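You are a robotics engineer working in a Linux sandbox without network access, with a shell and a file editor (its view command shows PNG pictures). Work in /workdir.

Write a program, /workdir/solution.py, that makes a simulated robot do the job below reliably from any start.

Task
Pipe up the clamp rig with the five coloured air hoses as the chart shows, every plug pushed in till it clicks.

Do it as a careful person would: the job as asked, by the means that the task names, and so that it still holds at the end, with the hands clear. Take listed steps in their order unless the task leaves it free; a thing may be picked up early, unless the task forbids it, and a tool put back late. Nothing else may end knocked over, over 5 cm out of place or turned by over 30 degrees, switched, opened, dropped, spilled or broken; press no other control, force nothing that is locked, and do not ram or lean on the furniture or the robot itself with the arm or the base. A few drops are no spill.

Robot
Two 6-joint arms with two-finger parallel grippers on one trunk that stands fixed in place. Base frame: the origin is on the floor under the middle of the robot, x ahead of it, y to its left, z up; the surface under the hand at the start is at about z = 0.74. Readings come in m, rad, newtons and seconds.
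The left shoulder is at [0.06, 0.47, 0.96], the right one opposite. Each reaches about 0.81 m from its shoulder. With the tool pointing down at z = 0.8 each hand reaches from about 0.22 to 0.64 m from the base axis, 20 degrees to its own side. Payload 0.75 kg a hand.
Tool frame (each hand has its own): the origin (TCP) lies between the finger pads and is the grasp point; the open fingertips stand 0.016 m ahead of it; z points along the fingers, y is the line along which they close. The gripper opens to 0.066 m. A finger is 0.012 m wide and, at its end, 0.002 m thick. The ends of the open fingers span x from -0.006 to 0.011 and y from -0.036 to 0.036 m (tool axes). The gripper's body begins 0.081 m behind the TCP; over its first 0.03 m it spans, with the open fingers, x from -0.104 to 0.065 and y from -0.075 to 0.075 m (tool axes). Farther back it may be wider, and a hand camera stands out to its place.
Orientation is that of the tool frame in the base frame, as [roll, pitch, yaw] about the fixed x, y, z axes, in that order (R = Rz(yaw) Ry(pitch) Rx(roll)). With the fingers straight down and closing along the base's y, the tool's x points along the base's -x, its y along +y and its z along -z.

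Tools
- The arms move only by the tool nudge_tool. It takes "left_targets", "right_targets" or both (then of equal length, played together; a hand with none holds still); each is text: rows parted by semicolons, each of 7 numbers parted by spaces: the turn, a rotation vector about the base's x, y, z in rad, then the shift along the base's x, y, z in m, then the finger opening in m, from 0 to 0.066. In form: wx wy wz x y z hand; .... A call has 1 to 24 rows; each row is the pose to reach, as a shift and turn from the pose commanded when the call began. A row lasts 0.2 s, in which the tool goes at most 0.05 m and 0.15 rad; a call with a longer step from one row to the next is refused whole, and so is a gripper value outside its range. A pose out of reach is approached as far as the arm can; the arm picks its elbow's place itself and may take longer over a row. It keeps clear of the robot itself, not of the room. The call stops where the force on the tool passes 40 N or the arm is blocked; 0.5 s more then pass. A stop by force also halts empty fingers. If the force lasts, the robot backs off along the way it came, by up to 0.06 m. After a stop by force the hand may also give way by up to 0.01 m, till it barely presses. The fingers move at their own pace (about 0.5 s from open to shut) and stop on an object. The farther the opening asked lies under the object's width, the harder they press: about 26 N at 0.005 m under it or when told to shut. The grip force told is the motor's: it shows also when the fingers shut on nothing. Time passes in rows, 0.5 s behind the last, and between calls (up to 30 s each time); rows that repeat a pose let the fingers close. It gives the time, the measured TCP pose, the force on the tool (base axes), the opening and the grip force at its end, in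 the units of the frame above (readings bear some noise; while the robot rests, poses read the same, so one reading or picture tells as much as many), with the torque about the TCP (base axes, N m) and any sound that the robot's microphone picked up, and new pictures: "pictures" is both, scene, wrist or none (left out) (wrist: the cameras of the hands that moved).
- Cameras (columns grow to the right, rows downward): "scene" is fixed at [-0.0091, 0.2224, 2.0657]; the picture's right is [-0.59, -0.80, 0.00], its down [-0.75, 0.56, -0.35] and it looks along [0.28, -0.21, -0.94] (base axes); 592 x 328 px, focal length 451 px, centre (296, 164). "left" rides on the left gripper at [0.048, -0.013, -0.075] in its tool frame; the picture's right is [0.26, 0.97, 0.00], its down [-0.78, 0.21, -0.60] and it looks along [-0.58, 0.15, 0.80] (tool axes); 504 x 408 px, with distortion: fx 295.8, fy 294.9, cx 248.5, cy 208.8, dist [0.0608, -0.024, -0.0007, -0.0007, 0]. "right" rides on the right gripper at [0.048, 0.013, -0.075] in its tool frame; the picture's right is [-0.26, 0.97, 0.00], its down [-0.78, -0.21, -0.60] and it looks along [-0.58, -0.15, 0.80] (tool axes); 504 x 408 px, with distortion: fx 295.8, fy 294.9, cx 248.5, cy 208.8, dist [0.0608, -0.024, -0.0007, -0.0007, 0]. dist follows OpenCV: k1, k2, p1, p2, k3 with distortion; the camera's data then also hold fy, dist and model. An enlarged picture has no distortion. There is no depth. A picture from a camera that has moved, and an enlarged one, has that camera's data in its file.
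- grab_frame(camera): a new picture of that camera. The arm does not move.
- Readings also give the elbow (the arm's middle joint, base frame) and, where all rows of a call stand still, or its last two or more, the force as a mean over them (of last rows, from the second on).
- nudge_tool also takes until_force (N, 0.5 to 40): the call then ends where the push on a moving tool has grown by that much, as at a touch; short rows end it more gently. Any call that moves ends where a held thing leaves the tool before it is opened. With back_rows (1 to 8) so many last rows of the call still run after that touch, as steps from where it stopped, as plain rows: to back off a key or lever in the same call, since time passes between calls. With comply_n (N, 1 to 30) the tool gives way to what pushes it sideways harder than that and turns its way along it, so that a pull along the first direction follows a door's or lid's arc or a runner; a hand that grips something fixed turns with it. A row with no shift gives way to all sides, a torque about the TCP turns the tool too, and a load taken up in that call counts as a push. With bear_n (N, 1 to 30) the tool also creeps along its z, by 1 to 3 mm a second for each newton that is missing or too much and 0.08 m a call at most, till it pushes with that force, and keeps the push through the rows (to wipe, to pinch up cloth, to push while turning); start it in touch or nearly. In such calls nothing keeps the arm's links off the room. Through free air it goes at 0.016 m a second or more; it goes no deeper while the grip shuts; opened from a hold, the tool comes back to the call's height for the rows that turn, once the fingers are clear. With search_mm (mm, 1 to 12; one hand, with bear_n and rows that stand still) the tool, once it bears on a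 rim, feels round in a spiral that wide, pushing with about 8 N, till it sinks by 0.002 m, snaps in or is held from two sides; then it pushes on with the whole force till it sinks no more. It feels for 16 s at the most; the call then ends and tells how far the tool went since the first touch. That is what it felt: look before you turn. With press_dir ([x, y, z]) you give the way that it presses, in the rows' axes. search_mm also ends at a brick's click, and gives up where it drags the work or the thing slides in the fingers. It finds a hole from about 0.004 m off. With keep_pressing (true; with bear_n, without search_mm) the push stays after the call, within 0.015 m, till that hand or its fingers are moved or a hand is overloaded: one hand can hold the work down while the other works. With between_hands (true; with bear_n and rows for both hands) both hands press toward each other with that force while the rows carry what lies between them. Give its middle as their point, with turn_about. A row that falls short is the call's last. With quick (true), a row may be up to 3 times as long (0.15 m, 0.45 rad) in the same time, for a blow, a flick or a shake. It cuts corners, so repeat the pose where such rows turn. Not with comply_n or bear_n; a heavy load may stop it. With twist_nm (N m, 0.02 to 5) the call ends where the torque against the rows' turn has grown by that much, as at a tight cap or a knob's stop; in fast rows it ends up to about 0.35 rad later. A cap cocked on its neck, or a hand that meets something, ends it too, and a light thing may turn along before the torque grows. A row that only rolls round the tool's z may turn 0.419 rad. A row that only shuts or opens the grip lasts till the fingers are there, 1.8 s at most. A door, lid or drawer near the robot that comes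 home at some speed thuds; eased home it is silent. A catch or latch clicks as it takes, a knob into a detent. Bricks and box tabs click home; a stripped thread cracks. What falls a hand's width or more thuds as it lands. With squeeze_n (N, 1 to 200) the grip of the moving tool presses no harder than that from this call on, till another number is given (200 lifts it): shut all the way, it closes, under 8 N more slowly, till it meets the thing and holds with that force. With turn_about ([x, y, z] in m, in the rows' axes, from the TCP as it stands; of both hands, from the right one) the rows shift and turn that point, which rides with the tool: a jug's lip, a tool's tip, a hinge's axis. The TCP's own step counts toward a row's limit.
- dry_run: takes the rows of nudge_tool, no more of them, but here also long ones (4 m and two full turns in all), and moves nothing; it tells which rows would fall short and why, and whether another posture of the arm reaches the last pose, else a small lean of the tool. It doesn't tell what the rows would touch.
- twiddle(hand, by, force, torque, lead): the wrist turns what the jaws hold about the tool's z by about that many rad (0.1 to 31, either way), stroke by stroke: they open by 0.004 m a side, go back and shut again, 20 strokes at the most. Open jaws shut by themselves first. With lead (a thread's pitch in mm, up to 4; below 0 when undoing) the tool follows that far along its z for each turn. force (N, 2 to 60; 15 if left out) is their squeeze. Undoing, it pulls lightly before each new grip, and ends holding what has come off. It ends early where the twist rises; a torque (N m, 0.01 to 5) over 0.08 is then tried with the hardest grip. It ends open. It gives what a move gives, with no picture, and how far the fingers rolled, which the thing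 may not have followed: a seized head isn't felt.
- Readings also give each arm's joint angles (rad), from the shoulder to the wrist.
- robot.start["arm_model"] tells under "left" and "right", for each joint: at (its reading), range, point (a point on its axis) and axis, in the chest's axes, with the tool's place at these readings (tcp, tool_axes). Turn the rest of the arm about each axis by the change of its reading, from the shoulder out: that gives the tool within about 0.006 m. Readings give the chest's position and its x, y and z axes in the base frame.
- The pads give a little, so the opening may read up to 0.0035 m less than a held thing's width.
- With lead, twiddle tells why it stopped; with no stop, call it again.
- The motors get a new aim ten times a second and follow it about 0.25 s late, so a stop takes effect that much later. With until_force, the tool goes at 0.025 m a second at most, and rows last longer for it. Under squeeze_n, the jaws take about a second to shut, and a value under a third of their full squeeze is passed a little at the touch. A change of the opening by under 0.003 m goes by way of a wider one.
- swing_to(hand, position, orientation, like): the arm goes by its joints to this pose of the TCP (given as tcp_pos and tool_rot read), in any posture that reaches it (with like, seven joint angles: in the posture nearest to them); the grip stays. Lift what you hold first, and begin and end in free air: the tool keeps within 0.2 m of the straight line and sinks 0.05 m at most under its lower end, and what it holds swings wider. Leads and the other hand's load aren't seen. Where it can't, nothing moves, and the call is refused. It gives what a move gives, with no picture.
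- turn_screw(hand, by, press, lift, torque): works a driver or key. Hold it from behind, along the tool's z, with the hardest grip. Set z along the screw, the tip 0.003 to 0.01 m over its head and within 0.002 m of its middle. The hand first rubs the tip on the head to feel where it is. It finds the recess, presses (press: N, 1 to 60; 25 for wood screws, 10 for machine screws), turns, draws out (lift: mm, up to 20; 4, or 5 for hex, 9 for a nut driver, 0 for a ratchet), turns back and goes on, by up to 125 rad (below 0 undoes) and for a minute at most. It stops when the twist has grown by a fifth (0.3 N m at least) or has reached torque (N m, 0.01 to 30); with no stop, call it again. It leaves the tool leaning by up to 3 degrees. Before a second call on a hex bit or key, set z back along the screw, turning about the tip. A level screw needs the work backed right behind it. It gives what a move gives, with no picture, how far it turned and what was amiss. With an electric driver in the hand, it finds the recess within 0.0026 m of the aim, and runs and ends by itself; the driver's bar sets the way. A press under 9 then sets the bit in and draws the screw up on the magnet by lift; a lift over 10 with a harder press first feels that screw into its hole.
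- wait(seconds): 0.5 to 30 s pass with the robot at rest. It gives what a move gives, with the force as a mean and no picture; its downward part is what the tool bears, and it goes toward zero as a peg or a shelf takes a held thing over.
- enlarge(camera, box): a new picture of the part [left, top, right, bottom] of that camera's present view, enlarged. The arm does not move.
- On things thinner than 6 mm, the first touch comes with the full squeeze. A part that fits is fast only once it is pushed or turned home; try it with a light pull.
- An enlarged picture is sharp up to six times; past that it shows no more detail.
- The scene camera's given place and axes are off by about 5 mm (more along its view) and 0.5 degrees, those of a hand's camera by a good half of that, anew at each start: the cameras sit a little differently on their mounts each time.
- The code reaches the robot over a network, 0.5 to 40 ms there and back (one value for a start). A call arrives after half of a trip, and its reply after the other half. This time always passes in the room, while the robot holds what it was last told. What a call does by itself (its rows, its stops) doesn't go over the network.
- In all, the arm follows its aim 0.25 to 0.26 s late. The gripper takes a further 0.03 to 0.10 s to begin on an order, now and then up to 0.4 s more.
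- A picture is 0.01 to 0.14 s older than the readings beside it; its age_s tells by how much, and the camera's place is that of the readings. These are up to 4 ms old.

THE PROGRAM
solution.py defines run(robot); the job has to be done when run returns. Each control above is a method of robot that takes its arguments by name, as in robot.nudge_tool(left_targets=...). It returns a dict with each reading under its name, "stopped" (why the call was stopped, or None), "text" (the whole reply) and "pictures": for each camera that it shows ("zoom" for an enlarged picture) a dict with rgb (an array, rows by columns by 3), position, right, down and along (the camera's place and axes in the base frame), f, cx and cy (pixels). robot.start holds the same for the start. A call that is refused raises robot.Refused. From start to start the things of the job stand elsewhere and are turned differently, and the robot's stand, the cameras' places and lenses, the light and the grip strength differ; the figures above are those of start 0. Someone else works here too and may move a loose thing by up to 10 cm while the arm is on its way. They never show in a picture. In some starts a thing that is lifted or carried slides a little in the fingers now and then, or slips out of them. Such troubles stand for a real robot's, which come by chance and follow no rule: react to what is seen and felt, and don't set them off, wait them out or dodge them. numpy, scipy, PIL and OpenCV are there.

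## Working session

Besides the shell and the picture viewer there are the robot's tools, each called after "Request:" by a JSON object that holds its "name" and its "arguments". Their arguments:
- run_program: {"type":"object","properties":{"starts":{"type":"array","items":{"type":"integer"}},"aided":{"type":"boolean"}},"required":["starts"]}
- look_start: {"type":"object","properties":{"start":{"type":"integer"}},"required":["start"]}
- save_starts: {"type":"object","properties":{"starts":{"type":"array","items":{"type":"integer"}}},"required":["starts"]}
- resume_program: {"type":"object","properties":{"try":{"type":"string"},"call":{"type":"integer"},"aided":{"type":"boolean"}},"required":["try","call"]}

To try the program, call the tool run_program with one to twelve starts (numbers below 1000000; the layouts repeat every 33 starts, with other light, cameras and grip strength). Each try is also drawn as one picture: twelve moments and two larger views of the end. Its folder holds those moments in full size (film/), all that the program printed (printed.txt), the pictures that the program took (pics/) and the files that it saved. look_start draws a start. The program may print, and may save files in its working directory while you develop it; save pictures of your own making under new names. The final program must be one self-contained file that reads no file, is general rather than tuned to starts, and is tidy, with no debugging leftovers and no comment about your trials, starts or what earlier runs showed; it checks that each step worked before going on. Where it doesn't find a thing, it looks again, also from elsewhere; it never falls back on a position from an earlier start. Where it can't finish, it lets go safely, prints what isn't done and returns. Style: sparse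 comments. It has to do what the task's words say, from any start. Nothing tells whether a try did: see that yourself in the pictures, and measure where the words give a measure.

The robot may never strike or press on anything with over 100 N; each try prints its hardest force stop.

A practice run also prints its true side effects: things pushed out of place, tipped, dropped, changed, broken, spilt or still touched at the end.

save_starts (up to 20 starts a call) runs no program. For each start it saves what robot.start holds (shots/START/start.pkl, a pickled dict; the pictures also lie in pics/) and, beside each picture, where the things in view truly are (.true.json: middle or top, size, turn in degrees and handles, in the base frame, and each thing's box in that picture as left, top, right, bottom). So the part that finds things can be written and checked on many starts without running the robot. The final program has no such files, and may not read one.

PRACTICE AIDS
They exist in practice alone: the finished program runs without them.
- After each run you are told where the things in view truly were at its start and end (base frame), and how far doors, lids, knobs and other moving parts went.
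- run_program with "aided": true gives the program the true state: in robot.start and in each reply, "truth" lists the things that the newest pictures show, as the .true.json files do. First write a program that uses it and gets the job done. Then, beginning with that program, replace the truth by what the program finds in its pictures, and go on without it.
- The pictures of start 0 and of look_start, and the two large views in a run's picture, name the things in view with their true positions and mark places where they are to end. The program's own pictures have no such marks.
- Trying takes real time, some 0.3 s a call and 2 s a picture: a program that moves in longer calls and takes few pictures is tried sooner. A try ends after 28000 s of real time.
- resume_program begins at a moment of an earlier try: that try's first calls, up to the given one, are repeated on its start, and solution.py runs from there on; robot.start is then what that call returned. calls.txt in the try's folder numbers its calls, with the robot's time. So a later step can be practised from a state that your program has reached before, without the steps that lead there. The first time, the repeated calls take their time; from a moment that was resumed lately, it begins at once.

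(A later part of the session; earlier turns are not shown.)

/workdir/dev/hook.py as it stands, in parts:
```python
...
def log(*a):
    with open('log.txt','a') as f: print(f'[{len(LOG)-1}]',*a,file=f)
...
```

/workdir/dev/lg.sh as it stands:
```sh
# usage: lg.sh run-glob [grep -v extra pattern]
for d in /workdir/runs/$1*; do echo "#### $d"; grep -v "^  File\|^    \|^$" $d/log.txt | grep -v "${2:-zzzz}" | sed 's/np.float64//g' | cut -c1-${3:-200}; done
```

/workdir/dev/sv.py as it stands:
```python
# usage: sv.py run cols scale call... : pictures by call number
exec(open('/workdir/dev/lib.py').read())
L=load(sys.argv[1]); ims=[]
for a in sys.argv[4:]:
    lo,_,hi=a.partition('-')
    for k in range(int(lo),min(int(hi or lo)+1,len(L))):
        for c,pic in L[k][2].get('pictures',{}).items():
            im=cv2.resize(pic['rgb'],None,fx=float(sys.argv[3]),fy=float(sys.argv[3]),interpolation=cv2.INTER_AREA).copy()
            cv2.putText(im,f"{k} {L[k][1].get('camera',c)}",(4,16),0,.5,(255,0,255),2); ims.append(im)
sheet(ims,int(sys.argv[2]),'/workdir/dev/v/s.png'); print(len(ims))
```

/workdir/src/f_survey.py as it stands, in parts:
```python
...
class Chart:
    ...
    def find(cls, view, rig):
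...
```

Request:
{"name": "run_program", "arguments": {"starts": [15,8,0], "aided": true}}

```text
start 15: the program ran to its end; ended at 111 s after 58 calls; force stops 0; side effects: none; picture: runs/014_start15/film.png
truly, at the start (base frame, m): red air hose middle [0.378, -0.298, 0.744]; red hose plug middle [0.276, -0.342, 0.747], turned -167.0 degrees; red hose plug middle [0.267, -0.301, 0.747], turned -167.0 degrees; blue air hose middle [0.512, 0.275, 0.744]; blue hose plug middle [0.4, 0.264, 0.747], turned 174.0 degrees; blue hose plug middle [0.404, 0.306, 0.747], turned 176.0 degrees; yellow air hose middle [0.428, -0.464, 0.744]; yellow hose plug middle [0.323, -0.422, 0.747], turned 147.0 degrees; yellow hose plug middle [0.346, -0.387, 0.747], turned 148.0 degrees; green air hose middle [0.385, 0.165, 0.744]; green hose plug middle [0.274, 0.192, 0.747], turned 145.0 degrees; green hose plug middle [0.299, 0.226, 0.747], turned 144.0 degrees; white air hose middle [0.317, -0.069, 0.744]; white hose plug middle [0.284, 0.038, 0.747], turned 95.0 degrees; white hose plug middle [0.325, 0.042, 0.747], turned 97.0 degrees
truly, at the end (base frame, m): red air hose middle [0.438, -0.219, 0.795]; red hose plug middle [0.341, -0.284, 0.753], turned -32.0 degrees; red hose plug middle [0.38, -0.251, 0.75], turned -23.0 degrees; blue air hose middle [0.512, 0.275, 0.744]; blue hose plug middle [0.4, 0.264, 0.747], turned 174.0 degrees; blue hose plug middle [0.404, 0.306, 0.747], turned 176.0 degrees; yellow air hose middle [0.428, -0.464, 0.744]; yellow hose plug middle [0.323, -0.422, 0.747], turned 147.0 degrees; yellow hose plug middle [0.346, -0.387, 0.747], turned 148.0 degrees; green air hose middle [0.385, 0.165, 0.744]; green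 hose plug middle [0.274, 0.192, 0.747], turned 145.0 degrees; green hose plug middle [0.299, 0.226, 0.747], turned 144.0 degrees; white air hose middle [0.317, -0.069, 0.744]; white hose plug middle [0.284, 0.038, 0.747], turned 95.0 degrees; white hose plug middle [0.325, 0.042, 0.747], turned 97.0 degrees

start 8: the program ran to its end; ended at 445 s after 332 calls; force stops 0; side effects: ar yellow hose b is still touched; picture: runs/014_start8/film.png
truly, at the start (base frame, m): red air hose middle [0.374, -0.255, 0.744]; red hose plug middle [0.271, -0.234, 0.747], turned 170.0 degrees; red hose plug middle [0.279, -0.192, 0.747], turned 169.0 degrees; blue air hose middle [0.5, 0.351, 0.744]; blue hose plug middle [0.41, 0.285, 0.747], turned -155.0 degrees; blue hose plug middle [0.392, 0.323, 0.747], turned -154.0 degrees; yellow air hose middle [0.491, -0.365, 0.744]; yellow hose plug middle [0.384, -0.4, 0.747], turned -173.0 degrees; yellow hose plug middle [0.379, -0.358, 0.747], turned -172.0 degrees; green air hose middle [0.392, 0.154, 0.746]; green hose plug middle [0.294, 0.116, 0.747], turned 101.0 degrees; green hose plug middle [0.319, 0.149, 0.748], turned -39.0 degrees; white air hose middle [0.318, -0.099, 0.744]; white hose plug middle [0.272, 0.003, 0.747], turned 102.0 degrees; white hose plug middle [0.313, 0.013, 0.747], turned 104.0 degrees; hose chart middle [0.771, -0.059, 0.873], turned -79.0 degrees
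truly, at the end (base frame, m): red air hose middle [0.534, 0.038, 0.909]; red hose plug middle [0.518, 0.011, 0.8], turned 22.0 degrees; red hose plug middle [0.517, 0.095, 0.811], turned 65.0 degrees; blue air hose middle [0.471, -0.025, 0.903]; blue hose plug middle [0.518, -0.037, 0.8], turned -6.0 degrees; blue hose plug middle [0.41, -0.017, 0.801], turned -68.0 degrees; yellow air hose middle [0.476, -0.026, 0.916]; yellow hose plug middle [0.518, -0.085, 0.8], turned 53.0 degrees; yellow hose plug middle [0.403, 0.047, 0.83], turned -21.0 degrees; green air hose middle [0.393, 0.151, 0.746]; green hose plug middle [0.293, 0.116, 0.747], turned 127.0 degrees; green hose plug middle [0.318, 0.149, 0.748], turned -44.0 degrees; white air hose middle [0.318, -0.099, 0.744]; white hose plug middle [0.272, 0.003, 0.747], turned 102.0 degrees; white hose plug middle [0.313, 0.013, 0.747], turned 104.0 degrees; hose chart middle [0.771, -0.059, 0.873], turned -79.0 degrees

start 0: the program ran to its end; ended at 134 s after 68 calls; force stops 0; side effects: ar red hose b is still touched; ar red hose is still touched; picture: runs/014_start0/film.png
truly, at the start (base frame, m): red air hose middle [0.536, -0.268, 0.744]; red hose plug middle [0.44, -0.326, 0.748], turned -154.0 degrees; red hose plug middle [0.425, -0.287, 0.747], turned -158.0 degrees; blue air hose middle [0.495, 0.279, 0.744]; blue hose plug middle [0.389, 0.313, 0.747], turned 151.0 degrees; blue hose plug middle [0.408, 0.35, 0.747], turned 153.0 degrees; yellow air hose middle [0.399, -0.344, 0.744]; yellow hose plug middle [0.295, -0.336, 0.747], turned -180.0 degrees; yellow hose plug middle [0.296, -0.294, 0.748], turned 178.0 degrees; green air hose middle [0.418, 0.157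, 0.744]; green hose plug middle [0.305, 0.175, 0.747], turned 146.0 degrees; green hose plug middle [0.329, 0.209, 0.747], turned 144.0 degrees; white air hose middle [0.271, -0.177, 0.744]; white hose plug middle [0.25, -0.067, 0.747], turned 89.0 degrees; white hose plug middle [0.292, -0.067, 0.747], turned 91.0 degrees; hose chart middle [0.754, 0.003, 0.873], turned -101.0 degrees
truly, at the end (base frame, m): red air hose middle [0.271, -0.07, 1.057]; red hose plug middle [0.284, -0.11, 0.896], turned 150.0 degrees; red hose plug middle [0.211, -0.164, 1.132], turned 65.0 degrees; blue air hose middle [0.495, 0.279, 0.744]; blue hose plug middle [0.389, 0.313, 0.747], turned 151.0 degrees; blue hose plug middle [0.408, 0.35, 0.747], turned 153.0 degrees; yellow air hose middle [0.399, -0.344, 0.744]; yellow hose plug middle [0.295, -0.336, 0.747], turned 180.0 degrees; yellow hose plug middle [0.296, -0.294, 0.747], turned 177.0 degrees; green air hose middle [0.418, 0.157, 0.744]; green hose plug middle [0.305, 0.175, 0.747], turned 146.0 degrees; white air hose middle [0.271, -0.177, 0.744]; white hose plug middle [0.25, -0.067, 0.747], turned 89.0 degrees; white hose plug middle [0.292, -0.067, 0.747], turned 91.0 degrees
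```

```bash
cd /workdir; sh dev/lg.sh 014 "find.* 1 |" 220; grep -v "^  File" runs/014_start8/log.txt | grep "tip\|push\|reply" | grep -v "held\|took" | cut -c1-150 | tail -60
```

```text
#### /workdir/runs/014_start0
[28] [ 0.5279 -0.0719  0.0191]
[30] {'red': ['S', 'P'], 'blue': ['1', 'B'], 'yellow': ['2', 'A'], 'green': ['3', 'C'], 'white': ['4', 'D']} [ 0.674   0.0413 -0.1709]
[30] == ('fetch', ['red']) t 59.4 cpu 11
[46]   find red 2 | [ 454.4 -315.8  746.7] tilt 87 az -159 s=0.65 err [14.4 10.2 -1.3] ttilt 90 | [ 438.6 -277.6  748.1] tilt 90 az -158 s=0.65 err [13.6  9.4  1.1] ttilt 90
[46]  take right side [-0.09 -0.03  1.  ] 57.0
[48]   refind [ 438.7 -275.9  750.3] tilt 92 az -158 s=0.66 err [13.7 11.1  3.3] ttilt 90 moved [-0.4  1.3  3.4]
[50]   refind [ 439.1 -275.9  749.6] tilt 86 az -158 s=0.70 err [14.1 11.1  2.6] ttilt 90 moved [ 0.4  0.  -0.7]
[53]   took tip [28.8 -0.  27.6] slant 57.2 y -0.0 s=0.00 w=13.2 F 26.4
[55]   held right tip [28.5 -0.1 31. ] slant 56.7 y -0.3 s=0.61 w=13.2 | [ 436.5 -275.6  775.8] tilt 85 az -157 s=0.61 err [12.5 10.4 -1.2] ttilt 90
[56] == ('hand_over', ['red', ['S', 'P']]) t 107.6 cpu 24
[59]   held right tip [28.4 -0.1 31.1] slant 56.5 y -0.7 s=0.57 w=13.2 | [ 221.  -154.6 1127.3] tilt 65 az -114 s=0.57 err [ 9.   9.4 -0.7] ttilt 70
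[63]   find red 2 | [302.9 -85.  903.4] tilt 13 az -92 s=0.40 err [9.9 6.  1.4] ttilt 14
[63]  take left side [-0.    0.97 -0.24] 50.0
[65]   refind [303.3 -83.5 901.3] tilt 13 az -90 s=0.61 err [10.3  8.5 -0.7] ttilt 14 moved [ 0.3  2.3 -0.1]
[67] Traceback (most recent call last):
<run_path>.Halt: the red plug is no longer where it was
[68] END 132.9
#### /workdir/runs/014_start15
[28] [ 0.5167 -0.0828  0.    ]
[30] {'red': ['S', 'P'], 'blue': ['1', 'B'], 'yellow': ['2', 'A'], 'green': ['3', 'C'], 'white': ['4', 'D']} [ 0.7106 -0.0956 -0.1208]
[30] == ('fetch', ['red']) t 59.5 cpu 12
[46]   find red 2 | [ 265.8 -299.2  746.4] tilt 86 az -169 s=0.61 err [-1.2  1.8 -0.6] ttilt 90 | [ 274.6 -340.5  747.4] tilt 90 az -169 s=0.60 err [-1.4  1.5  0.4] ttilt 90 | [ 422.2 -211.4  766.3] tilt 120 az -0 s=0.18
[46]  take right side [-0.02 -0.    1.  ] 50.0
[48]   refind [ 275.7 -340.4  749.4] tilt 91 az -168 s=0.65 err [-0.3  1.6  2.4] ttilt 90 moved [1.  0.3 1.8]
[50]   refind [ 275.2 -340.2  748.5] tilt 91 az -168 s=0.68 err [-0.8  1.8  1.5] ttilt 90 moved [-0.5  0.1 -0.9]
[53]   took tip [26.5  0.  30.2] slant 49.9 y 0.0 s=0.00 w=13.1 F 31.5
[55]   held right tip [26.3  0.3 29.8] slant 49.3 y 0.3 s=0.61 w=13.1 | [ 274.6 -339.2  777.7] tilt 90 az -168 s=0.61 err [0.6 1.8 0.7] ttilt 91
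[56] == ('hand_over', ['red', ['S', 'P']]) t 107.6 cpu 24
[57]    reply nudge_tool stopped in row 13 (right hand): the held thing left the tool; the commanded pose is now the measured one ['heard: thud', 'stopped in row 13 (right hand): the held thing left the tool; the command
[57] Traceback (most recent call last):
<run_path>.Halt: a move was stopped: stopped in row 13 (right hand): the held thing left the tool; the commanded pose is now the measured one
[58] END 111.0
#### /workdir/runs/014_start8
[30] [ 0.5238 -0.0897 -0.0065]
[32] {'red': ['S', 'P'], 'blue': ['1', 'B'], 'yellow': ['2', 'A'], 'green': ['3', 'C'], 'white': ['4', 'D']} [ 0.6865 -0.0775  0.1864]
[32] == ('fetch', ['red']) t 60.6 cpu 12
[48]   find red 2 | [ 280.9 -192.1  749.6] tilt 89 az 167 s=0.61 err [ 1.9 -0.1  2.6] ttilt 90 | [ 273.4 -233.5  748.3] tilt 85 az 170 s=0.61 err [2.4 0.5 1.3] ttilt 90
[48]  take right side [-0.06  0.01  1.  ] 50.0
[50]   refind [ 275.6 -234.4  750.1] tilt 91 az 168 s=0.67 err [ 4.6 -0.4  3.1] ttilt 90 moved [ 2.4 -1.1  1.7]
[52]   refind [ 274.6 -234.   748.6] tilt 91 az 169 s=0.69 err [3.6 0.  1.6] ttilt 90 moved [-1.   0.4 -1.5]
[55]   took tip [26.3  0.  30.7] slant 49.7 y 0.0 s=0.00 w=13.3 F 22.5
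[57]   held right tip [26.1  0.2 29.5] slant 49.9 y 0.2 s=0.63 w=13.3 | [ 274.1 -235.   776.4] tilt 91 az 169 s=0.63 err [4.1 0.  1.4] ttilt 91
[58] == ('hand_over', ['red', ['S', 'P']]) t 111.3 cpu 24
[61]   held right tip [26.1  0.5 29.4] slant 50.1 y 0.2 s=0.61 w=13.3 | [ 224.4 -150.8 1124.2] tilt 59 az -115 s=0.61 err [ 4.4 -0.8  2.2] ttilt 59
[65]   find red 2 | [254.6 -55.8 936.8] tilt 25 az -119 s=0.50 err [ 4.6 -7.8  0.8] ttilt 26
[65]  take left side [-0.17  0.93 -0.33] 50.0
[67]   refind [254.5 -53.7 936.3] tilt 24 az -121 s=0.57 err [ 3.5 -5.7  0.3] ttilt 26 moved [-0.1  2.6 -0.6]
[69]   refind [254.5 -54.9 935.4] tilt 22 az -127 s=0.61 err [ 3.5 -6.9 -0.6] ttilt 26 moved [ 0.  -1.2 -0.8]
[72]   took tip [26.5  0.  28.7] slant 49.9 y 0.0 s=0.00 w=13.7 F 22.7
[73]   held left tip [27.5  1.2 24.8] slant 46.7 y 3.0 s=0.52 w=13.7 | [254.7 -50.5 935. ] tilt 22 az -116 s=0.52 err [ 1.7 -2.5  0. ] ttilt 24
[73] == ('insert', ['red', ['S', 'P']]) t 142.9 cpu 33
[73]  share [('right', 'P', (-159.3)), ('left', 'S', (165.8))]
[76]   held right tip [26.3  0.2 29.2] slant 50.9 y 0.2 s=0.60 w=13.3 | [519.9   5.3 855. ] tilt 2 az -144 s=0.60 err [ 4.9 -4.7 -1. ] ttilt 2
[78]   held right tip [26.3  0.3 29.2] slant 50.9 y 0.4 s=0.62 w=13.3 | [524.7   6.6 841.1] tilt 1 az 109 s=0.62 err [ 4.7 -5.4 -0.9] ttilt 1
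[79]   socket None
[81]   socket [-0.1 -0.3 -0.2]
[82]      tip [-1.2 -0.6  5.2] F [-3.9, -6.0, 3.4] x 0.0
[83]      tip [0.3 1.3 4.4] F [2.1, 2.7, 3.1] x 0.0
[84]      tip [-2.  -0.4 -2.4] F [-1.7, -3.3, 4.9] x 8.6
[85]      tip [-1.5 -0.1 -4.6] F [-5.9, -5.9, 7.2] x 8.6
[86]      tip [-0.9  0.5 -4.8] F [-7.7, -6.7, 8.1] x 8.6
[87]      tip [-0.9  0.4 -7.2] F [-6.0, -6.8, 8.3] x 17.1
[88]      tip [-0.8  0.5 -8. ] F [-1.6, -0.1, 11.5] x 17.1
[89]      tip [-0.9  0.3 -8.8] F [-1.7, 0.0, 12.4] x 25.7
[90]    reply nudge_tool None ['heard: snap']
[90]      tip [ -1.8   0.1 -11.6] F [0.5, -1.2, 12.6] x 34.3
[90]   push -> True
[91]      tip [ -2.   -0.2 -13.1] F [0.0, -0.4, 2.4] x 0.0
[94] == ('insert', ['red', ['S']]) t 169.1 cpu 35
[94]  share [('left', 'S', (165.8))]
[96]   held left tip [27.5  0.9 24.7] slant 45.7 y 2.7 s=0.62 w=13.7 | [521.9  90.9 866. ] tilt 1 az -22 s=0.62 err [ 6.9 -7.1  1. ] ttilt 1
[98]   held left tip [27.5  0.8 24.8] slant 45.7 y 2.7 s=0.63 w=13.7 | [524.3  88.7 850. ] tilt 0 az -92 s=0.63 err [ 7.3 -7.3  1. ] ttilt 1
[99]   socket None
[101]   socket None
[102]      tip [0.7 2.8 6.4] F [-6.5, 5.7, 2.3] x 0.0
[103]      tip [-0.5  1.6  3.3] F [-6.2, 6.3, 2.8] x 0.0
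[104]      tip [ 0.7 -1.9  2.2] F [-2.9, 2.3, 3.3] x 0.0
[105]      tip [-0.8 -1.1  0.1] F [1.8, -2.1, 2.6] x 0.0
[106]      tip [-0.3 -1.5 -0.5] F [-0.4, -3.5, 3.6] x 0.0
[107]      tip [-0.3 -1.4 -2.1] F [1.8, -5.1, 6.2] x 7.6
[108]      tip [-0.4 -1.1 -4.2] F [2.4, -3.4, 6.2] x 7.6
[109]      tip [-0.5 -1.3 -4.7] F [0.8, -1.6, 7.1] x 7.6
[110]      tip [-0.8 -1.2 -5.3] F [-4.1, 2.2, 10.5] x 15.2
[111]      tip [-0.9 -1.2 -6.5] F [4.7, -5.3, 14.0] x 22.7
[112]      tip [-1.  -1.  -6.7] F [4.9, -3.2, 14.6] x 22.7
[113]      tip [-1.9 -0.7 -7.8] F [7.6, -5.6, 17.8] x 30.3
[114]      tip [-2.5 -1.1 -8.3] F [-2.2, 3.5, 16.4] x 30.3
[115]      tip [-2.3 -1.1 -8.5] F [1.6, 1.9, 18.3] x 37.9
[116]      tip [-2.1 -1.4 -9.3] F [4.7, -1.0, 18.5] x 45.5
[117]    reply nudge_tool None ['heard: snap']
[117]      tip [ -2.7  -1.1 -10. ] F [12.0, -6.4, 24.1] x 53.0
[117]   push -> True
[118]      tip [ -3.1  -2.1 -10.4] F [2.4, -1.7, 2.8] x 0.0
[122] [('red ai', [0.534, 0.038, 0.909], 0.98)]
[122] == ('fetch', ['blue']) t 193.0 cpu 36
[126]   find blue 2 | [402.9 319.3 744.1] tilt 85 az -157 s=0.60 err [10.9 -3.7 -2.9] ttilt 90 | [419.9 280.8 745.8] tilt 89 az -156 s=0.56 err [ 9.9 -4.2 -1.2] ttilt 90
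[126]  take left side [-0.08 -0.03  1.  ] 50.0
[128]   refind [403.7 319.7 747.1] tilt 92 az -155 s=0.64 err [11.7 -3.3  0.1] ttilt 90 moved [0.9 0.6 2.4]
[130]   refind [403.6 319.4 747. ] tilt 88 az -155 s=0.65 err [11.6 -3.6 -0. ] ttilt 90 moved [-0.1 -0.2 -0.2]
[133]   took tip [26.7  0.  30.9] slant 50.1 y 0.0 s=0.00 w=13.8 F 23.2
[135]   held left tip [26.6 -0.2 31.1] slant 49.9 y 0.2 s=0.62 w=13.8 | [403.5 318.4 776.9] tilt 87 az -155 s=0.62 err [11.5 -4.6 -1.1] ttilt 90
[136] == ('hand_over', ['blue', ['1', 'B']]) t 222.4 cpu 50
[139]   held left tip [27.5 -0.5 30.1] slant 53.4 y -0.4 s=0.63 w=13.8 | [ 222.2  151.9 1126.6] tilt 62 az 115 s=0.63 err [ 5.2 -2.1  0.6] ttilt 62
[143]   find blue 2 | [238.1  38.2 913.3] tilt 11 az 141 s=0.47 err [ 9.1 -6.8  1.3] ttilt 14
[143]  take right side [ 0.   -0.98 -0.18] 50.0
[145]   refind [236.   46.2 913.6] tilt 12 az 144 s=0.64 err [7.  1.2 1.6] ttilt 14 moved [-2.6  8.1 -1.3]
[147]   refind [236.1  43.1 914. ] tilt 14 az 131 s=0.66 err [ 7.1 -1.9  2. ] ttilt 14 moved [ 0.1 -3.   0.4]
[150]   took tip [25.6  0.  28.3] slant 49.9 y 0.0 s=0.00 w=13.1 F 22.9
[151]   held right tip [26.4  0.8 28.1] slant 49.8 y 1.3 s=0.67 w=13.1 | [235.9  43.5 913.2] tilt 15 az 134 s=0.67 err [ 5.9 -2.5  0.2] ttilt 15
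[151] == ('insert', ['blue', ['1', 'B']]) t 253.7 cpu 59
[151]  share [('right', '1', (-112.3)), ('left', 'B', (106.0))]
[153]   held right tip [26.4 -0.3 29. ] slant 49.5 y -0.9 s=0.58 w=13.5 | [520.3 -40.8 855.5] tilt 2 az -26 s=0.58 err [ 4.3 -5.8 -1.5] ttilt 2
[155]   held right tip [26.4 -0.2 28.8] slant 49.4 y -0.8 s=0.58 w=13.5 | [522.1 -41.7 838. ] tilt 0 az 119 s=0.58 err [ 4.1 -6.7 -1. ] ttilt 0
[156]   socket None
[158]   socket [-0.8 -0.9 -0.1]
[159]      tip [-0.1 -0.5  7.8] F [-2.2, -0.2, 2.0] x 0.0
[160]      tip [1.1 0.4 6.3] F [2.3, 1.3, 2.2] x 0.0
[161]      tip [-0.2 -1.3  3.5] F [-1.3, -1.1, 2.2] x 0.0
[162]      tip [-0.5 -1.5 -0.5] F [-9.0, -5.7, 3.0] x 0.0
[163]      tip [ 0.3  0.1 -1.4] F [-12.6, -9.7, 6.1] x 0.0
[164]      tip [ 0.9  0.7 -1.3] F [-0.1, -2.2, 7.1] x 0.0
[165]      tip [-0.6  0.2 -3.8] F [2.8, 4.1, 3.4] x 8.1
[166]      tip [-0.4  0.5 -4.8] F [-0.9, 2.2, 6.7] x 8.1
[167]      tip [-0.4  0.3 -6.3] F [2.0, 4.4, 6.6] x 8.1
[168]      tip [-0.4  0.4 -6.6] F [1.1, 3.5, 7.2] x 8.1
[169]      tip [-0.4  0.2 -7.8] F [2.1, 3.7, 8.9] x 16.2
[170]      tip [-0.6  0.  -8.2] F [-4.9, -1.7, 10.5] x 16.2
[171]      tip [-0.4  0.2 -9.3] F [-9.7, -3.5, 15.6] x 24.3
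[172]    reply nudge_tool None ['heard: snap']
[172]      tip [ -0.8  -0.2 -12.7] F [-6.4, -0.7, 12.7] x 24.3
[172]   push -> True
[173]      tip [ -0.7  -0.1 -12.8] F [-0.6, 0.3, 5.2] x 0.0
[176] == ('insert', ['blue', ['B']]) t 281.7 cpu 61
[176]  share [('left', 'B', (106.0))]
[178]   held left tip [27.6 -0.6 29.8] slant 53.8 y -0.6 s=0.54 w=13.8 | [414.1 -20.8 857.8] tilt 1 az 134 s=0.54 err [ 3.1 -3.8 -0.2] ttilt 1
[180]   held left tip [27.8 -0.4 29.6] slant 54.2 y -0.4 s=0.52 w=13.8 | [415.8 -21.  839.5] tilt 0 az 54 s=0.52 err [ 3.8 -4.   0.5] ttilt 0
[181]   socket None
[183]   socket [-2.4 -0.2  0.3]
[184]      tip [ 0.5 -0.1  4.9] F [1.8, -0.9, 3.0] x 0.0
[185]      tip [-0.5 -0.2  3.2] F [-6.2, 6.1, 3.9] x 0.0
[186]      tip [-0.9 -0.2 -0. ] F [-4.6, 4.3, 3.9] x 0.0
[187]      tip [ 0.1 -1.  -1.4] F [-1.8, 1.4, 4.7] x 0.0
[188]      tip [-0.1 -1.1 -2.2] F [0.7, 0.0, 2.8] x 0.0
[189]      tip [ 0.1 -1.6 -2.9] F [-8.9, 9.8, 6.5] x 0.0
[190]      tip [-0.  -1.5 -5.2] F [-3.9, 2.2, 6.3] x 7.8
[191]      tip [ 0.  -2.1 -5.8] F [-2.1, 1.6, 6.3] x 7.8
[192]      tip [ 0.4 -1.6 -6.6] F [2.7, -6.2, 8.8] x 15.5
[193]      tip [-0.1 -0.1 -8.6] F [3.6, -5.5, 12.9] x 23.3
[194]    reply nudge_tool None ['heard: snap']
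[194]      tip [ -0.4   1.3 -11.8] F [-1.6, -1.3, 10.3] x 23.3
[194]   push -> True
[195]      tip [ -0.2   0.7 -12.3] F [0.3, -1.1, 6.9] x 0.0
[199] [('blue a', [0.471, -0.024, 0.903], 0.972)]
[199] == ('fetch', ['yellow']) t 303.8 cpu 63
[203]   find yellow 2 | [ 379.4 -359.9  745.7] tilt 90 az -175 s=0.62 err [ 0.4 -1.9 -1.3] ttilt 90 | [ 384.5 -402.   745.9] tilt 88 az -174 s=0.61 err [ 0.5 -2.  -1.1] ttilt 90
[203]  take right side [-0.03 -0.    1.  ] 50.0
[205]   refind [ 385.8 -402.   749.4] tilt 91 az -174 s=0.63 err [ 1.8 -2.   2.4] ttilt 90 moved [1.3 0.1 3.2]
[207]   refind [ 385.  -402.1  748.9] tilt 88 az -173 s=0.64 err [ 1.  -2.1  1.9] ttilt 90 moved [-0.9 -0.1 -0.5]
[210]   took tip [26.7 -0.  31.2] slant 50.1 y -0.0 s=0.00 w=13.3 F 23.5
[212]   held right tip [27.2  0.1 30.5] slant 52.6 y -0.3 s=0.62 w=13.3 | [ 384.8 -401.   778.4] tilt 90 az -173 s=0.62 err [ 0.8 -2.   1.4] ttilt 91
[213] == ('hand_over', ['yellow', ['2', 'A']]) t 330.2 cpu 76
[216]   held right tip [27.3  0.2 30.4] slant 53.0 y 0.2 s=0.61 w=13.3 | [ 223.3 -151.6 1126.9] tilt 61 az -115 s=0.61 err [ 4.3 -0.6  1.9] ttilt 62
[220]   find yellow 2 | [227.5 -63.2 893.1] tilt 16 az -147 s=0.48 err [  0.5 -24.2  -4.9] ttilt 14
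[220]  take left side [-0.17  0.98 -0.08] 50.0
[222]   refind [231.6 -43.9 897.2] tilt 13 az -153 s=0.67 err [ 2.6 -4.9  0.2] ttilt 14 moved [ 4.1 19.3  3.8]
[224]   refind [232.4 -45.6 895.6] tilt 12 az -169 s=0.63 err [ 3.4 -6.6 -1.4] ttilt 14 moved [ 0.8 -1.7 -1.6]
[227]   took tip [26.3  0.  28.1] slant 49.5 y 0.0 s=0.00 w=13.4 F 23.0
[228]   held left tip [26.5 -0.5 24.3] slant 44.8 y -0.2 s=0.60 w=13.4 | [232.2 -41.5 897.8] tilt 13 az -148 s=0.60 err [ 2.2 -2.5  0.8] ttilt 14
[228] == ('insert', ['yellow', ['2', 'A']]) t 359.7 cpu 85
[228]  share [('right', '2', (-115.7)), ('left', 'A', (104.2))]
[230]   held right tip [27.4  0.3 30.2] slant 53.7 y 0.3 s=0.70 w=13.3 | [521.8 -96.  861.7] tilt 2 az -99 s=0.70 err [ 2.8 -6.  -1.3] ttilt 2
[232]   held right tip [27.4  0.3 30.2] slant 53.8 y 0.4 s=0.68 w=13.3 | [524.3 -91.  839.1] tilt 0 az -164 s=0.68 err [ 3.3 -6.  -0.9] ttilt 1
[233]   socket None
[235]   socket [-1.3 -0.3 -0.5]
[236]      tip [0.2 0.7 9.4] F [1.6, 1.3, 2.8] x 0.0
[237]      tip [-0.7 -0.6  6. ] F [0.3, 0.2, 2.5] x 0.0
[238]      tip [-1.7 -0.2  2.4] F [-9.8, -5.2, 3.6] x 0.0
[239]      tip [ 0.5  0.2 -0.6] F [-9.1, -4.5, 3.5] x 0.0
[240]      tip [ 0.8  0.5 -0.6] F [-4.0, -3.5, 5.7] x 0.0
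[241]      tip [ 0.9  0.6 -0.9] F [2.7, 2.3, 9.9] x 7.6
[242]      tip [-0.3 -0.3 -1.1] F [-1.1, -0.9, 12.7] x 15.2
[243]      tip [-0.5 -0.6 -1.3] F [-6.9, -3.4, 15.8] x 22.9
[243]   push -> False
[245]   held right tip [21.2 -0.7 38.5] slant 42.1 y -0.7 s=0.62 w=13.4 | [518.9 -93.9 805. ] tilt 7 az 56 s=0.62 err [ 3.9 -4.9 -2. ] ttilt 15
[247]   held right tip [19.6 -0.7 38.1] slant 36.5 y -1.3 s=0.68 w=13.4 | [513.4 -92.4 841.3] tilt 5 az 68 s=0.68 err [ 3.4 -5.4 -0.7] ttilt 7
[248]   held right tip [19.6 -0.7 38.1] slant 36.4 y -1.3 s=0.69 w=13.4 | [513.3 -92.4 841.3] tilt 6 az 68 s=0.69 err [ 3.3 -5.4 -1.7] ttilt 7
[249]   socket None
[251]   socket [ 0.3 -0.3 -0. ]
[252]      tip [-1.6 -0.3 11.1] F [-4.0, -1.6, 1.7] x 0.0
[253]      tip [0.8 0.  7.7] F [2.1, 1.3, 4.0] x 0.0
[254]      tip [ 0.4 -0.3  5.5] F [3.4, 1.8, 3.9] x 0.0
[255]      tip [ 0.4 -0.6  2. ] F [2.3, 2.0, 3.4] x 0.0
[256]      tip [-0.6 -0.3 -1. ] F [-6.2, -4.7, 2.0] x 0.0
[257]      tip [-0.6  0.1 -1.9] F [-6.9, -4.7, 4.7] x 0.0
[258]      tip [ 0.1  0.6 -2.2] F [-2.6, -2.1, 4.8] x 0.0
[259]      tip [-0.1  0.6 -3.9] F [-6.7, -2.4, 6.5] x 7.7
[260]      tip [ 0.1  0.6 -6.4] F [0.7, 2.5, 7.9] x 7.7
[261]      tip [-0.   0.7 -7. ] F [0.0, 0.6, 8.6] x 7.7
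[262]      tip [-0.2  0.5 -7.9] F [0.7, 2.5, 12.3] x 15.4
[263]      tip [-0.2  0.4 -8. ] F [0.4, 3.1, 12.7] x 15.4
[264]    reply nudge_tool None ['heard: snap']
[264]      tip [ -1.   -1.  -11.9] F [-2.7, -0.4, 11.3] x 23.1
[264]   push -> True
[265]      tip [ -1.1  -1.5 -12.6] F [-4.0, -0.5, 5.8] x 0.0
[268] == ('insert', ['yellow', ['A']]) t 398.8 cpu 89
[268]  share [('left', 'A', (104.2))]
[270]   held left tip [27.5 -0.2 23.1] slant 48.1 y 0.1 s=0.65 w=13.4 | [417.6  35.4 860.2] tilt 3 az 104 s=0.65 err [ 4.6 -3.6  0.2] ttilt 4
[272]   held left tip [27.4 -0.7 23.2] slant 47.9 y -0.6 s=0.66 w=13.4 | [416.6  32.9 839.4] tilt 1 az -149 s=0.66 err [ 3.6 -4.1  0.4] ttilt 1
[273]   socket None
[275]   socket None
[276]      tip [-0.5  0.4  7.7] F [-6.8, 5.5, 2.3] x 0.0
[277]      tip [-0.7 -2.8  6.8] F [-3.7, 2.8, 3.3] x 0.0
[278]      tip [-0.8  2.   2. ] F [1.4, -1.7, 1.5] x 0.0
[279]      tip [0.8 0.5 0.2] F [-6.2, 5.6, 4.5] x 0.0
[280]      tip [ 1.1 -0.6  0.1] F [-7.1, 5.9, 4.1] x 0.0
[281]      tip [ 1.3 -0.7  0.1] F [-4.0, 3.0, 10.2] x 7.3
[282]      tip [ 1.4 -0.2 -0. ] F [7.3, -4.6, 13.3] x 14.6
[283]      tip [ 0.7  1.6 -0.3] F [3.2, -4.5, 16.6] x 21.9
[283]   push -> False
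[285]   held left tip [25.6 -0.1 24.6] slant 42.5 y 0.7 s=0.65 w=13.7 | [409.4  43.4 815.1] tilt 2 az -33 s=0.65 err [ 4.4 -3.6  0.1] ttilt 1
[287]   held left tip [26.4 -0.1 24.1] slant 44.6 y 0.5 s=0.68 w=13.7 | [410.8  38.2 834.5] tilt 3 az 121 s=0.68 err [ 3.8 -3.8 -0.5] ttilt 3
[288]   socket None
[290]   socket None
[291]      tip [ 1.8 -0.3 11.5] F [2.5, -0.4, 2.9] x 0.0
[292]      tip [-1.8 -0.2  7.8] F [0.7, -1.1, 2.7] x 0.0
[293]      tip [ 0.8 -0.6  6.5] F [-5.2, 5.2, 2.6] x 0.0
[294]      tip [ 1.  -0.2  4.1] F [2.1, -1.7, 2.8] x 0.0
[295]      tip [1.1 0.5 1.8] F [2.2, -0.5, 3.0] x 0.0
[296]      tip [ 1.2 -0.6  0.2] F [0.7, -0.5, 4.0] x 0.0
[297]      tip [ 1.4 -1.1  0.2] F [-0.5, 1.7, 6.7] x 0.0
[298]      tip [ 1.4 -0.9  0. ] F [0.8, -0.9, 11.6] x 7.3
[299]      tip [ 1.4 -0.6 -0. ] F [1.5, -1.5, 16.1] x 14.6
[300]      tip [ 1.3 -0.2 -0.2] F [-2.4, -0.6, 18.7] x 21.9
[300]   push -> False
[302]   held left tip [25.9 -1.  26.4] slant 42.4 y -1.8 s=0.64 w=13.7 | [407.9  42.9 813.4] tilt 2 az 154 s=0.64 err [ 4.9 -4.1 -1.6] ttilt 6
[304]   held left tip [23.6 -0.6 26.6] slant 35.7 y -0.6 s=0.63 w=13.7 | [410.2  40.4 837.3] tilt 6 az -72 s=0.63 err [ 4.2 -3.6  0.3] ttilt 7
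[305]   held left tip [23.6 -0.5 26.6] slant 35.7 y -0.5 s=0.64 w=13.7 | [410.2  40.4 837.3] tilt 6 az -71 s=0.64 err [ 3.2 -3.6 -0.7] ttilt 7
[306]   socket None
[308]   socket None
[309]      tip [ 0.4 -0.1  9.5] F [4.9, -3.4, -0.9] x 0.0
[310]      tip [-1.1 -0.5  3.7] F [-0.1, 0.3, 3.0] x 0.0
[311]      tip [-0.3 -2.1  1.9] F [0.9, -0.6, 3.3] x 0.0
[312]      tip [ 1.3 -0.4 -0.1] F [1.2, -1.7, 4.4] x 0.0
[313]      tip [ 1.7 -1.  -0.1] F [2.0, -1.0, 5.0] x 0.0
[314]      tip [ 1.9 -1.6 -0.3] F [2.8, -2.2, 12.7] x 7.3
[315]      tip [ 1.9 -1.4 -0.3] F [-1.2, -2.5, 13.6] x 14.6
[316]      tip [ 2.1 -1.3 -0.1] F [-3.1, -2.2, 18.0] x 21.8
[316]   push -> False
[318]   held left tip [25.8 -1.1 26.4] slant 42.3 y -1.9 s=0.66 w=13.6 | [406.9  46.3 813.1] tilt 11 az 108 s=0.66 err [ 4.9 -3.7 -1.9] ttilt 3
[320]   held left tip [23.7 -0.8 26.4] slant 35.9 y -1.0 s=0.64 w=13.6 | [414.1  43.5 840.7] tilt 6 az -73 s=0.64 err [ 4.1 -3.5 -0.3] ttilt 7
[321]   held left tip [23.6 -0.8 26.5] slant 35.6 y -1.0 s=0.64 w=13.6 | [414.2  43.5 840.7] tilt 6 az -73 s=0.64 err [ 4.2 -4.5  0.7] ttilt 7
[322]   socket None
[324]   socket None
[325]      tip [-2.4  1.   6.1] F [8.1, -8.0, -4.2] x 0.0
[326]      tip [ 4.1 -1.4  8.5] F [-5.9, 5.8, 2.4] x 0.0
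[327]      tip [ 2.2  1.9 -0.2] F [-0.7, 2.5, 4.4] x 7.3
[328]      tip [ 2.6 -2.3 -0.7] F [-3.3, 5.5, 14.7] x 7.3
[329]      tip [ 2.3 -2.8 -0.9] F [8.1, -6.1, 6.3] x 14.6
[330]      tip [ 2.1 -2.3 -1.1] F [4.8, -6.8, 11.1] x 21.8
[330]   push -> False
[331] Traceback (most recent call last):
<run_path>.Halt: the yellow plug didn't click into port A
[332] END 444.9
[237]      tip [-0.7 -0.6  6. ] F [0.3, 0.2, 2.5] x 0.0
[238]      tip [-1.7 -0.2  2.4] F [-9.8, -5.2, 3.6] x 0.0
[239]      tip [ 0.5  0.2 -0.6] F [-9.1, -4.5, 3.5] x 0.0
[240]      tip [ 0.8  0.5 -0.6] F [-4.0, -3.5, 5.7] x 0.0
[241]      tip [ 0.9  0.6 -0.9] F [2.7, 2.3, 9.9] x 7.6
[242]      tip [-0.3 -0.3 -1.1] F [-1.1, -0.9, 12.7] x 15.2
[243]      tip [-0.5 -0.6 -1.3] F [-6.9, -3.4, 15.8] x 22.9
[243]   push -> False
[252]      tip [-1.6 -0.3 11.1] F [-4.0, -1.6, 1.7] x 0.0
[253]      tip [0.8 0.  7.7] F [2.1, 1.3, 4.0] x 0.0
[254]      tip [ 0.4 -0.3  5.5] F [3.4, 1.8, 3.9] x 0.0
[255]      tip [ 0.4 -0.6  2. ] F [2.3, 2.0, 3.4] x 0.0
[256]      tip [-0.6 -0.3 -1. ] F [-6.2, -4.7, 2.0] x 0.0
[257]      tip [-0.6  0.1 -1.9] F [-6.9, -4.7, 4.7] x 0.0
[258]      tip [ 0.1  0.6 -2.2] F [-2.6, -2.1, 4.8] x 0.0
[259]      tip [-0.1  0.6 -3.9] F [-6.7, -2.4, 6.5] x 7.7
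[260]      tip [ 0.1  0.6 -6.4] F [0.7, 2.5, 7.9] x 7.7
[261]      tip [-0.   0.7 -7. ] F [0.0, 0.6, 8.6] x 7.7
[262]      tip [-0.2  0.5 -7.9] F [0.7, 2.5, 12.3] x 15.4
[263]      tip [-0.2  0.4 -8. ] F [0.4, 3.1, 12.7] x 15.4
[264]    reply nudge_tool None ['heard: snap']
[264]      tip [ -1.   -1.  -11.9] F [-2.7, -0.4, 11.3] x 23.1
[264]   push -> True
[265]      tip [ -1.1  -1.5 -12.6] F [-4.0, -0.5, 5.8] x 0.0
[276]      tip [-0.5  0.4  7.7] F [-6.8, 5.5, 2.3] x 0.0
[277]      tip [-0.7 -2.8  6.8] F [-3.7, 2.8, 3.3] x 0.0
[278]      tip [-0.8  2.   2. ] F [1.4, -1.7, 1.5] x 0.0
[279]      tip [0.8 0.5 0.2] F [-6.2, 5.6, 4.5] x 0.0
[280]      tip [ 1.1 -0.6  0.1] F [-7.1, 5.9, 4.1] x 0.0
[281]      tip [ 1.3 -0.7  0.1] F [-4.0, 3.0, 10.2] x 7.3
[282]      tip [ 1.4 -0.2 -0. ] F [7.3, -4.6, 13.3] x 14.6
[283]      tip [ 0.7  1.6 -0.3] F [3.2, -4.5, 16.6] x 21.9
[283]   push -> False
[291]      tip [ 1.8 -0.3 11.5] F [2.5, -0.4, 2.9] x 0.0
[292]      tip [-1.8 -0.2  7.8] F [0.7, -1.1, 2.7] x 0.0
[293]      tip [ 0.8 -0.6  6.5] F [-5.2, 5.2, 2.6] x 0.0
[294]      tip [ 1.  -0.2  4.1] F [2.1, -1.7, 2.8] x 0.0
[295]      tip [1.1 0.5 1.8] F [2.2, -0.5, 3.0] x 0.0
[296]      tip [ 1.2 -0.6  0.2] F [0.7, -0.5, 4.0] x 0.0
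[297]      tip [ 1.4 -1.1  0.2] F [-0.5, 1.7, 6.7] x 0.0
[298]      tip [ 1.4 -0.9  0. ] F [0.8, -0.9, 11.6] x 7.3
[299]      tip [ 1.4 -0.6 -0. ] F [1.5, -1.5, 16.1] x 14.6
[300]      tip [ 1.3 -0.2 -0.2] F [-2.4, -0.6, 18.7] x 21.9
[300]   push -> False
[309]      tip [ 0.4 -0.1  9.5] F [4.9, -3.4, -0.9] x 0.0
[310]      tip [-1.1 -0.5  3.7] F [-0.1, 0.3, 3.0] x 0.0
[311]      tip [-0.3 -2.1  1.9] F [0.9, -0.6, 3.3] x 0.0
[312]      tip [ 1.3 -0.4 -0.1] F [1.2, -1.7, 4.4] x 0.0
[313]      tip [ 1.7 -1.  -0.1] F [2.0, -1.0, 5.0] x 0.0
[314]      tip [ 1.9 -1.6 -0.3] F [2.8, -2.2, 12.7] x 7.3
[315]      tip [ 1.9 -1.4 -0.3] F [-1.2, -2.5, 13.6] x 14.6
[316]      tip [ 2.1 -1.3 -0.1] F [-3.1, -2.2, 18.0] x 21.8
[316]   push -> False
[325]      tip [-2.4  1.   6.1] F [8.1, -8.0, -4.2] x 0.0
[326]      tip [ 4.1 -1.4  8.5] F [-5.9, 5.8, 2.4] x 0.0
[327]      tip [ 2.2  1.9 -0.2] F [-0.7, 2.5, 4.4] x 7.3
[328]      tip [ 2.6 -2.3 -0.7] F [-3.3, 5.5, 14.7] x 7.3
[329]      tip [ 2.3 -2.8 -0.9] F [8.1, -6.1, 6.3] x 14.6
[330]      tip [ 2.1 -2.3 -1.1] F [4.8, -6.8, 11.1] x 21.8
[330]   push -> False
```

View /workdir/runs/014_start8/film.png

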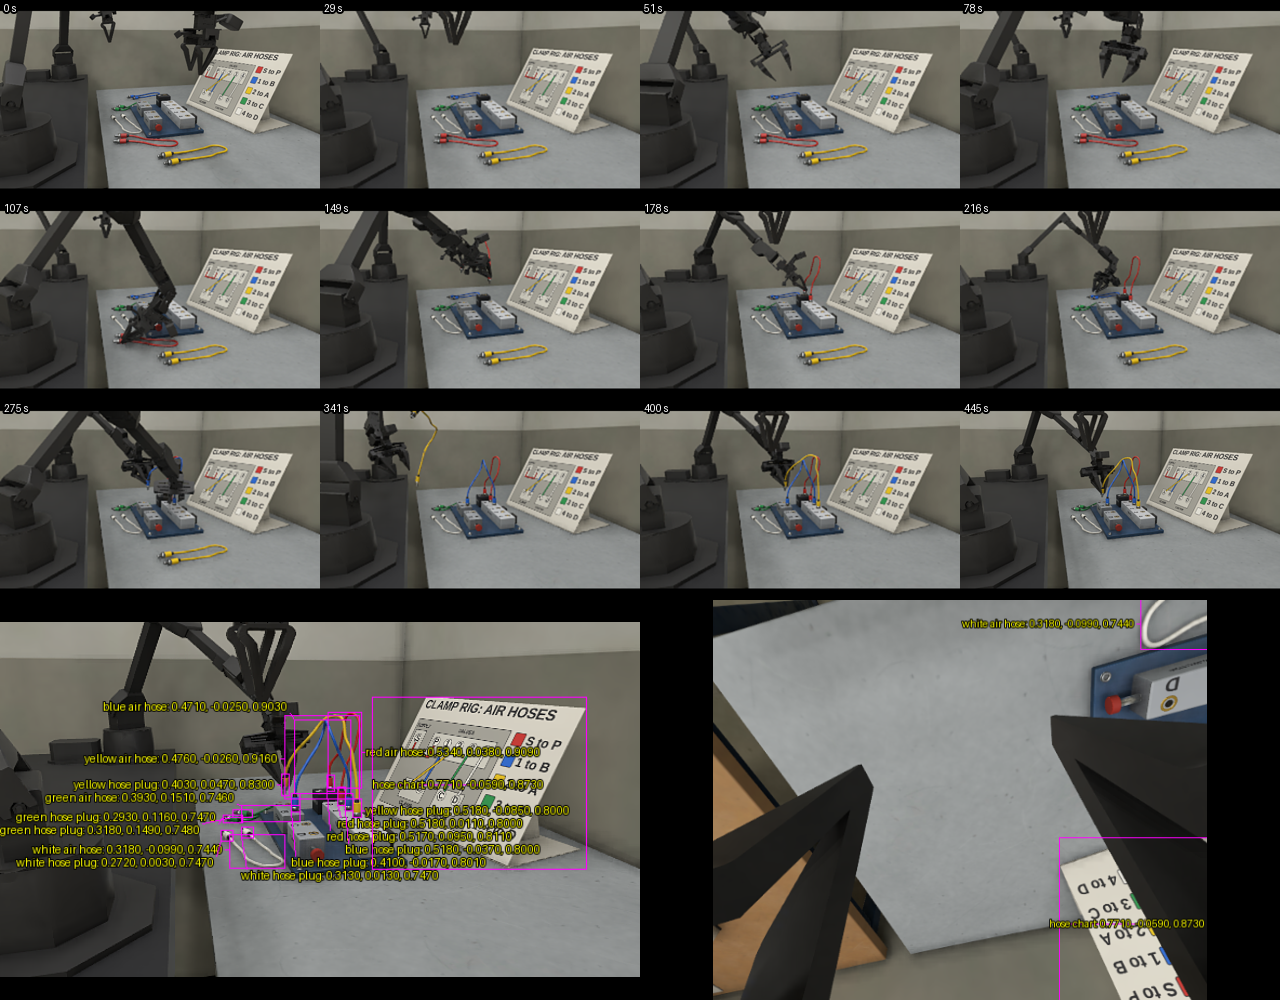

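```bash
cd /workdir; cat > dev/lg.sh <<'E'
# usage: lg.sh run-glob [grep -v extra pattern] [width]
for d in /workdir/runs/$1*; do echo "#### $d"; grep -v "^  File\|^    \|^$\|\]      tip\|heard: snap\|find.* 1 |" $d/log.txt | grep -v "${2:-zzzz}" | sed 's/np.float64//g' | cut -c1-${3:-170}; done
E
python3 dev/sv.py 014_start8 4 0.62 79 81 99 101 156 158 181 183 233 235 273 275
```

```text
12
```

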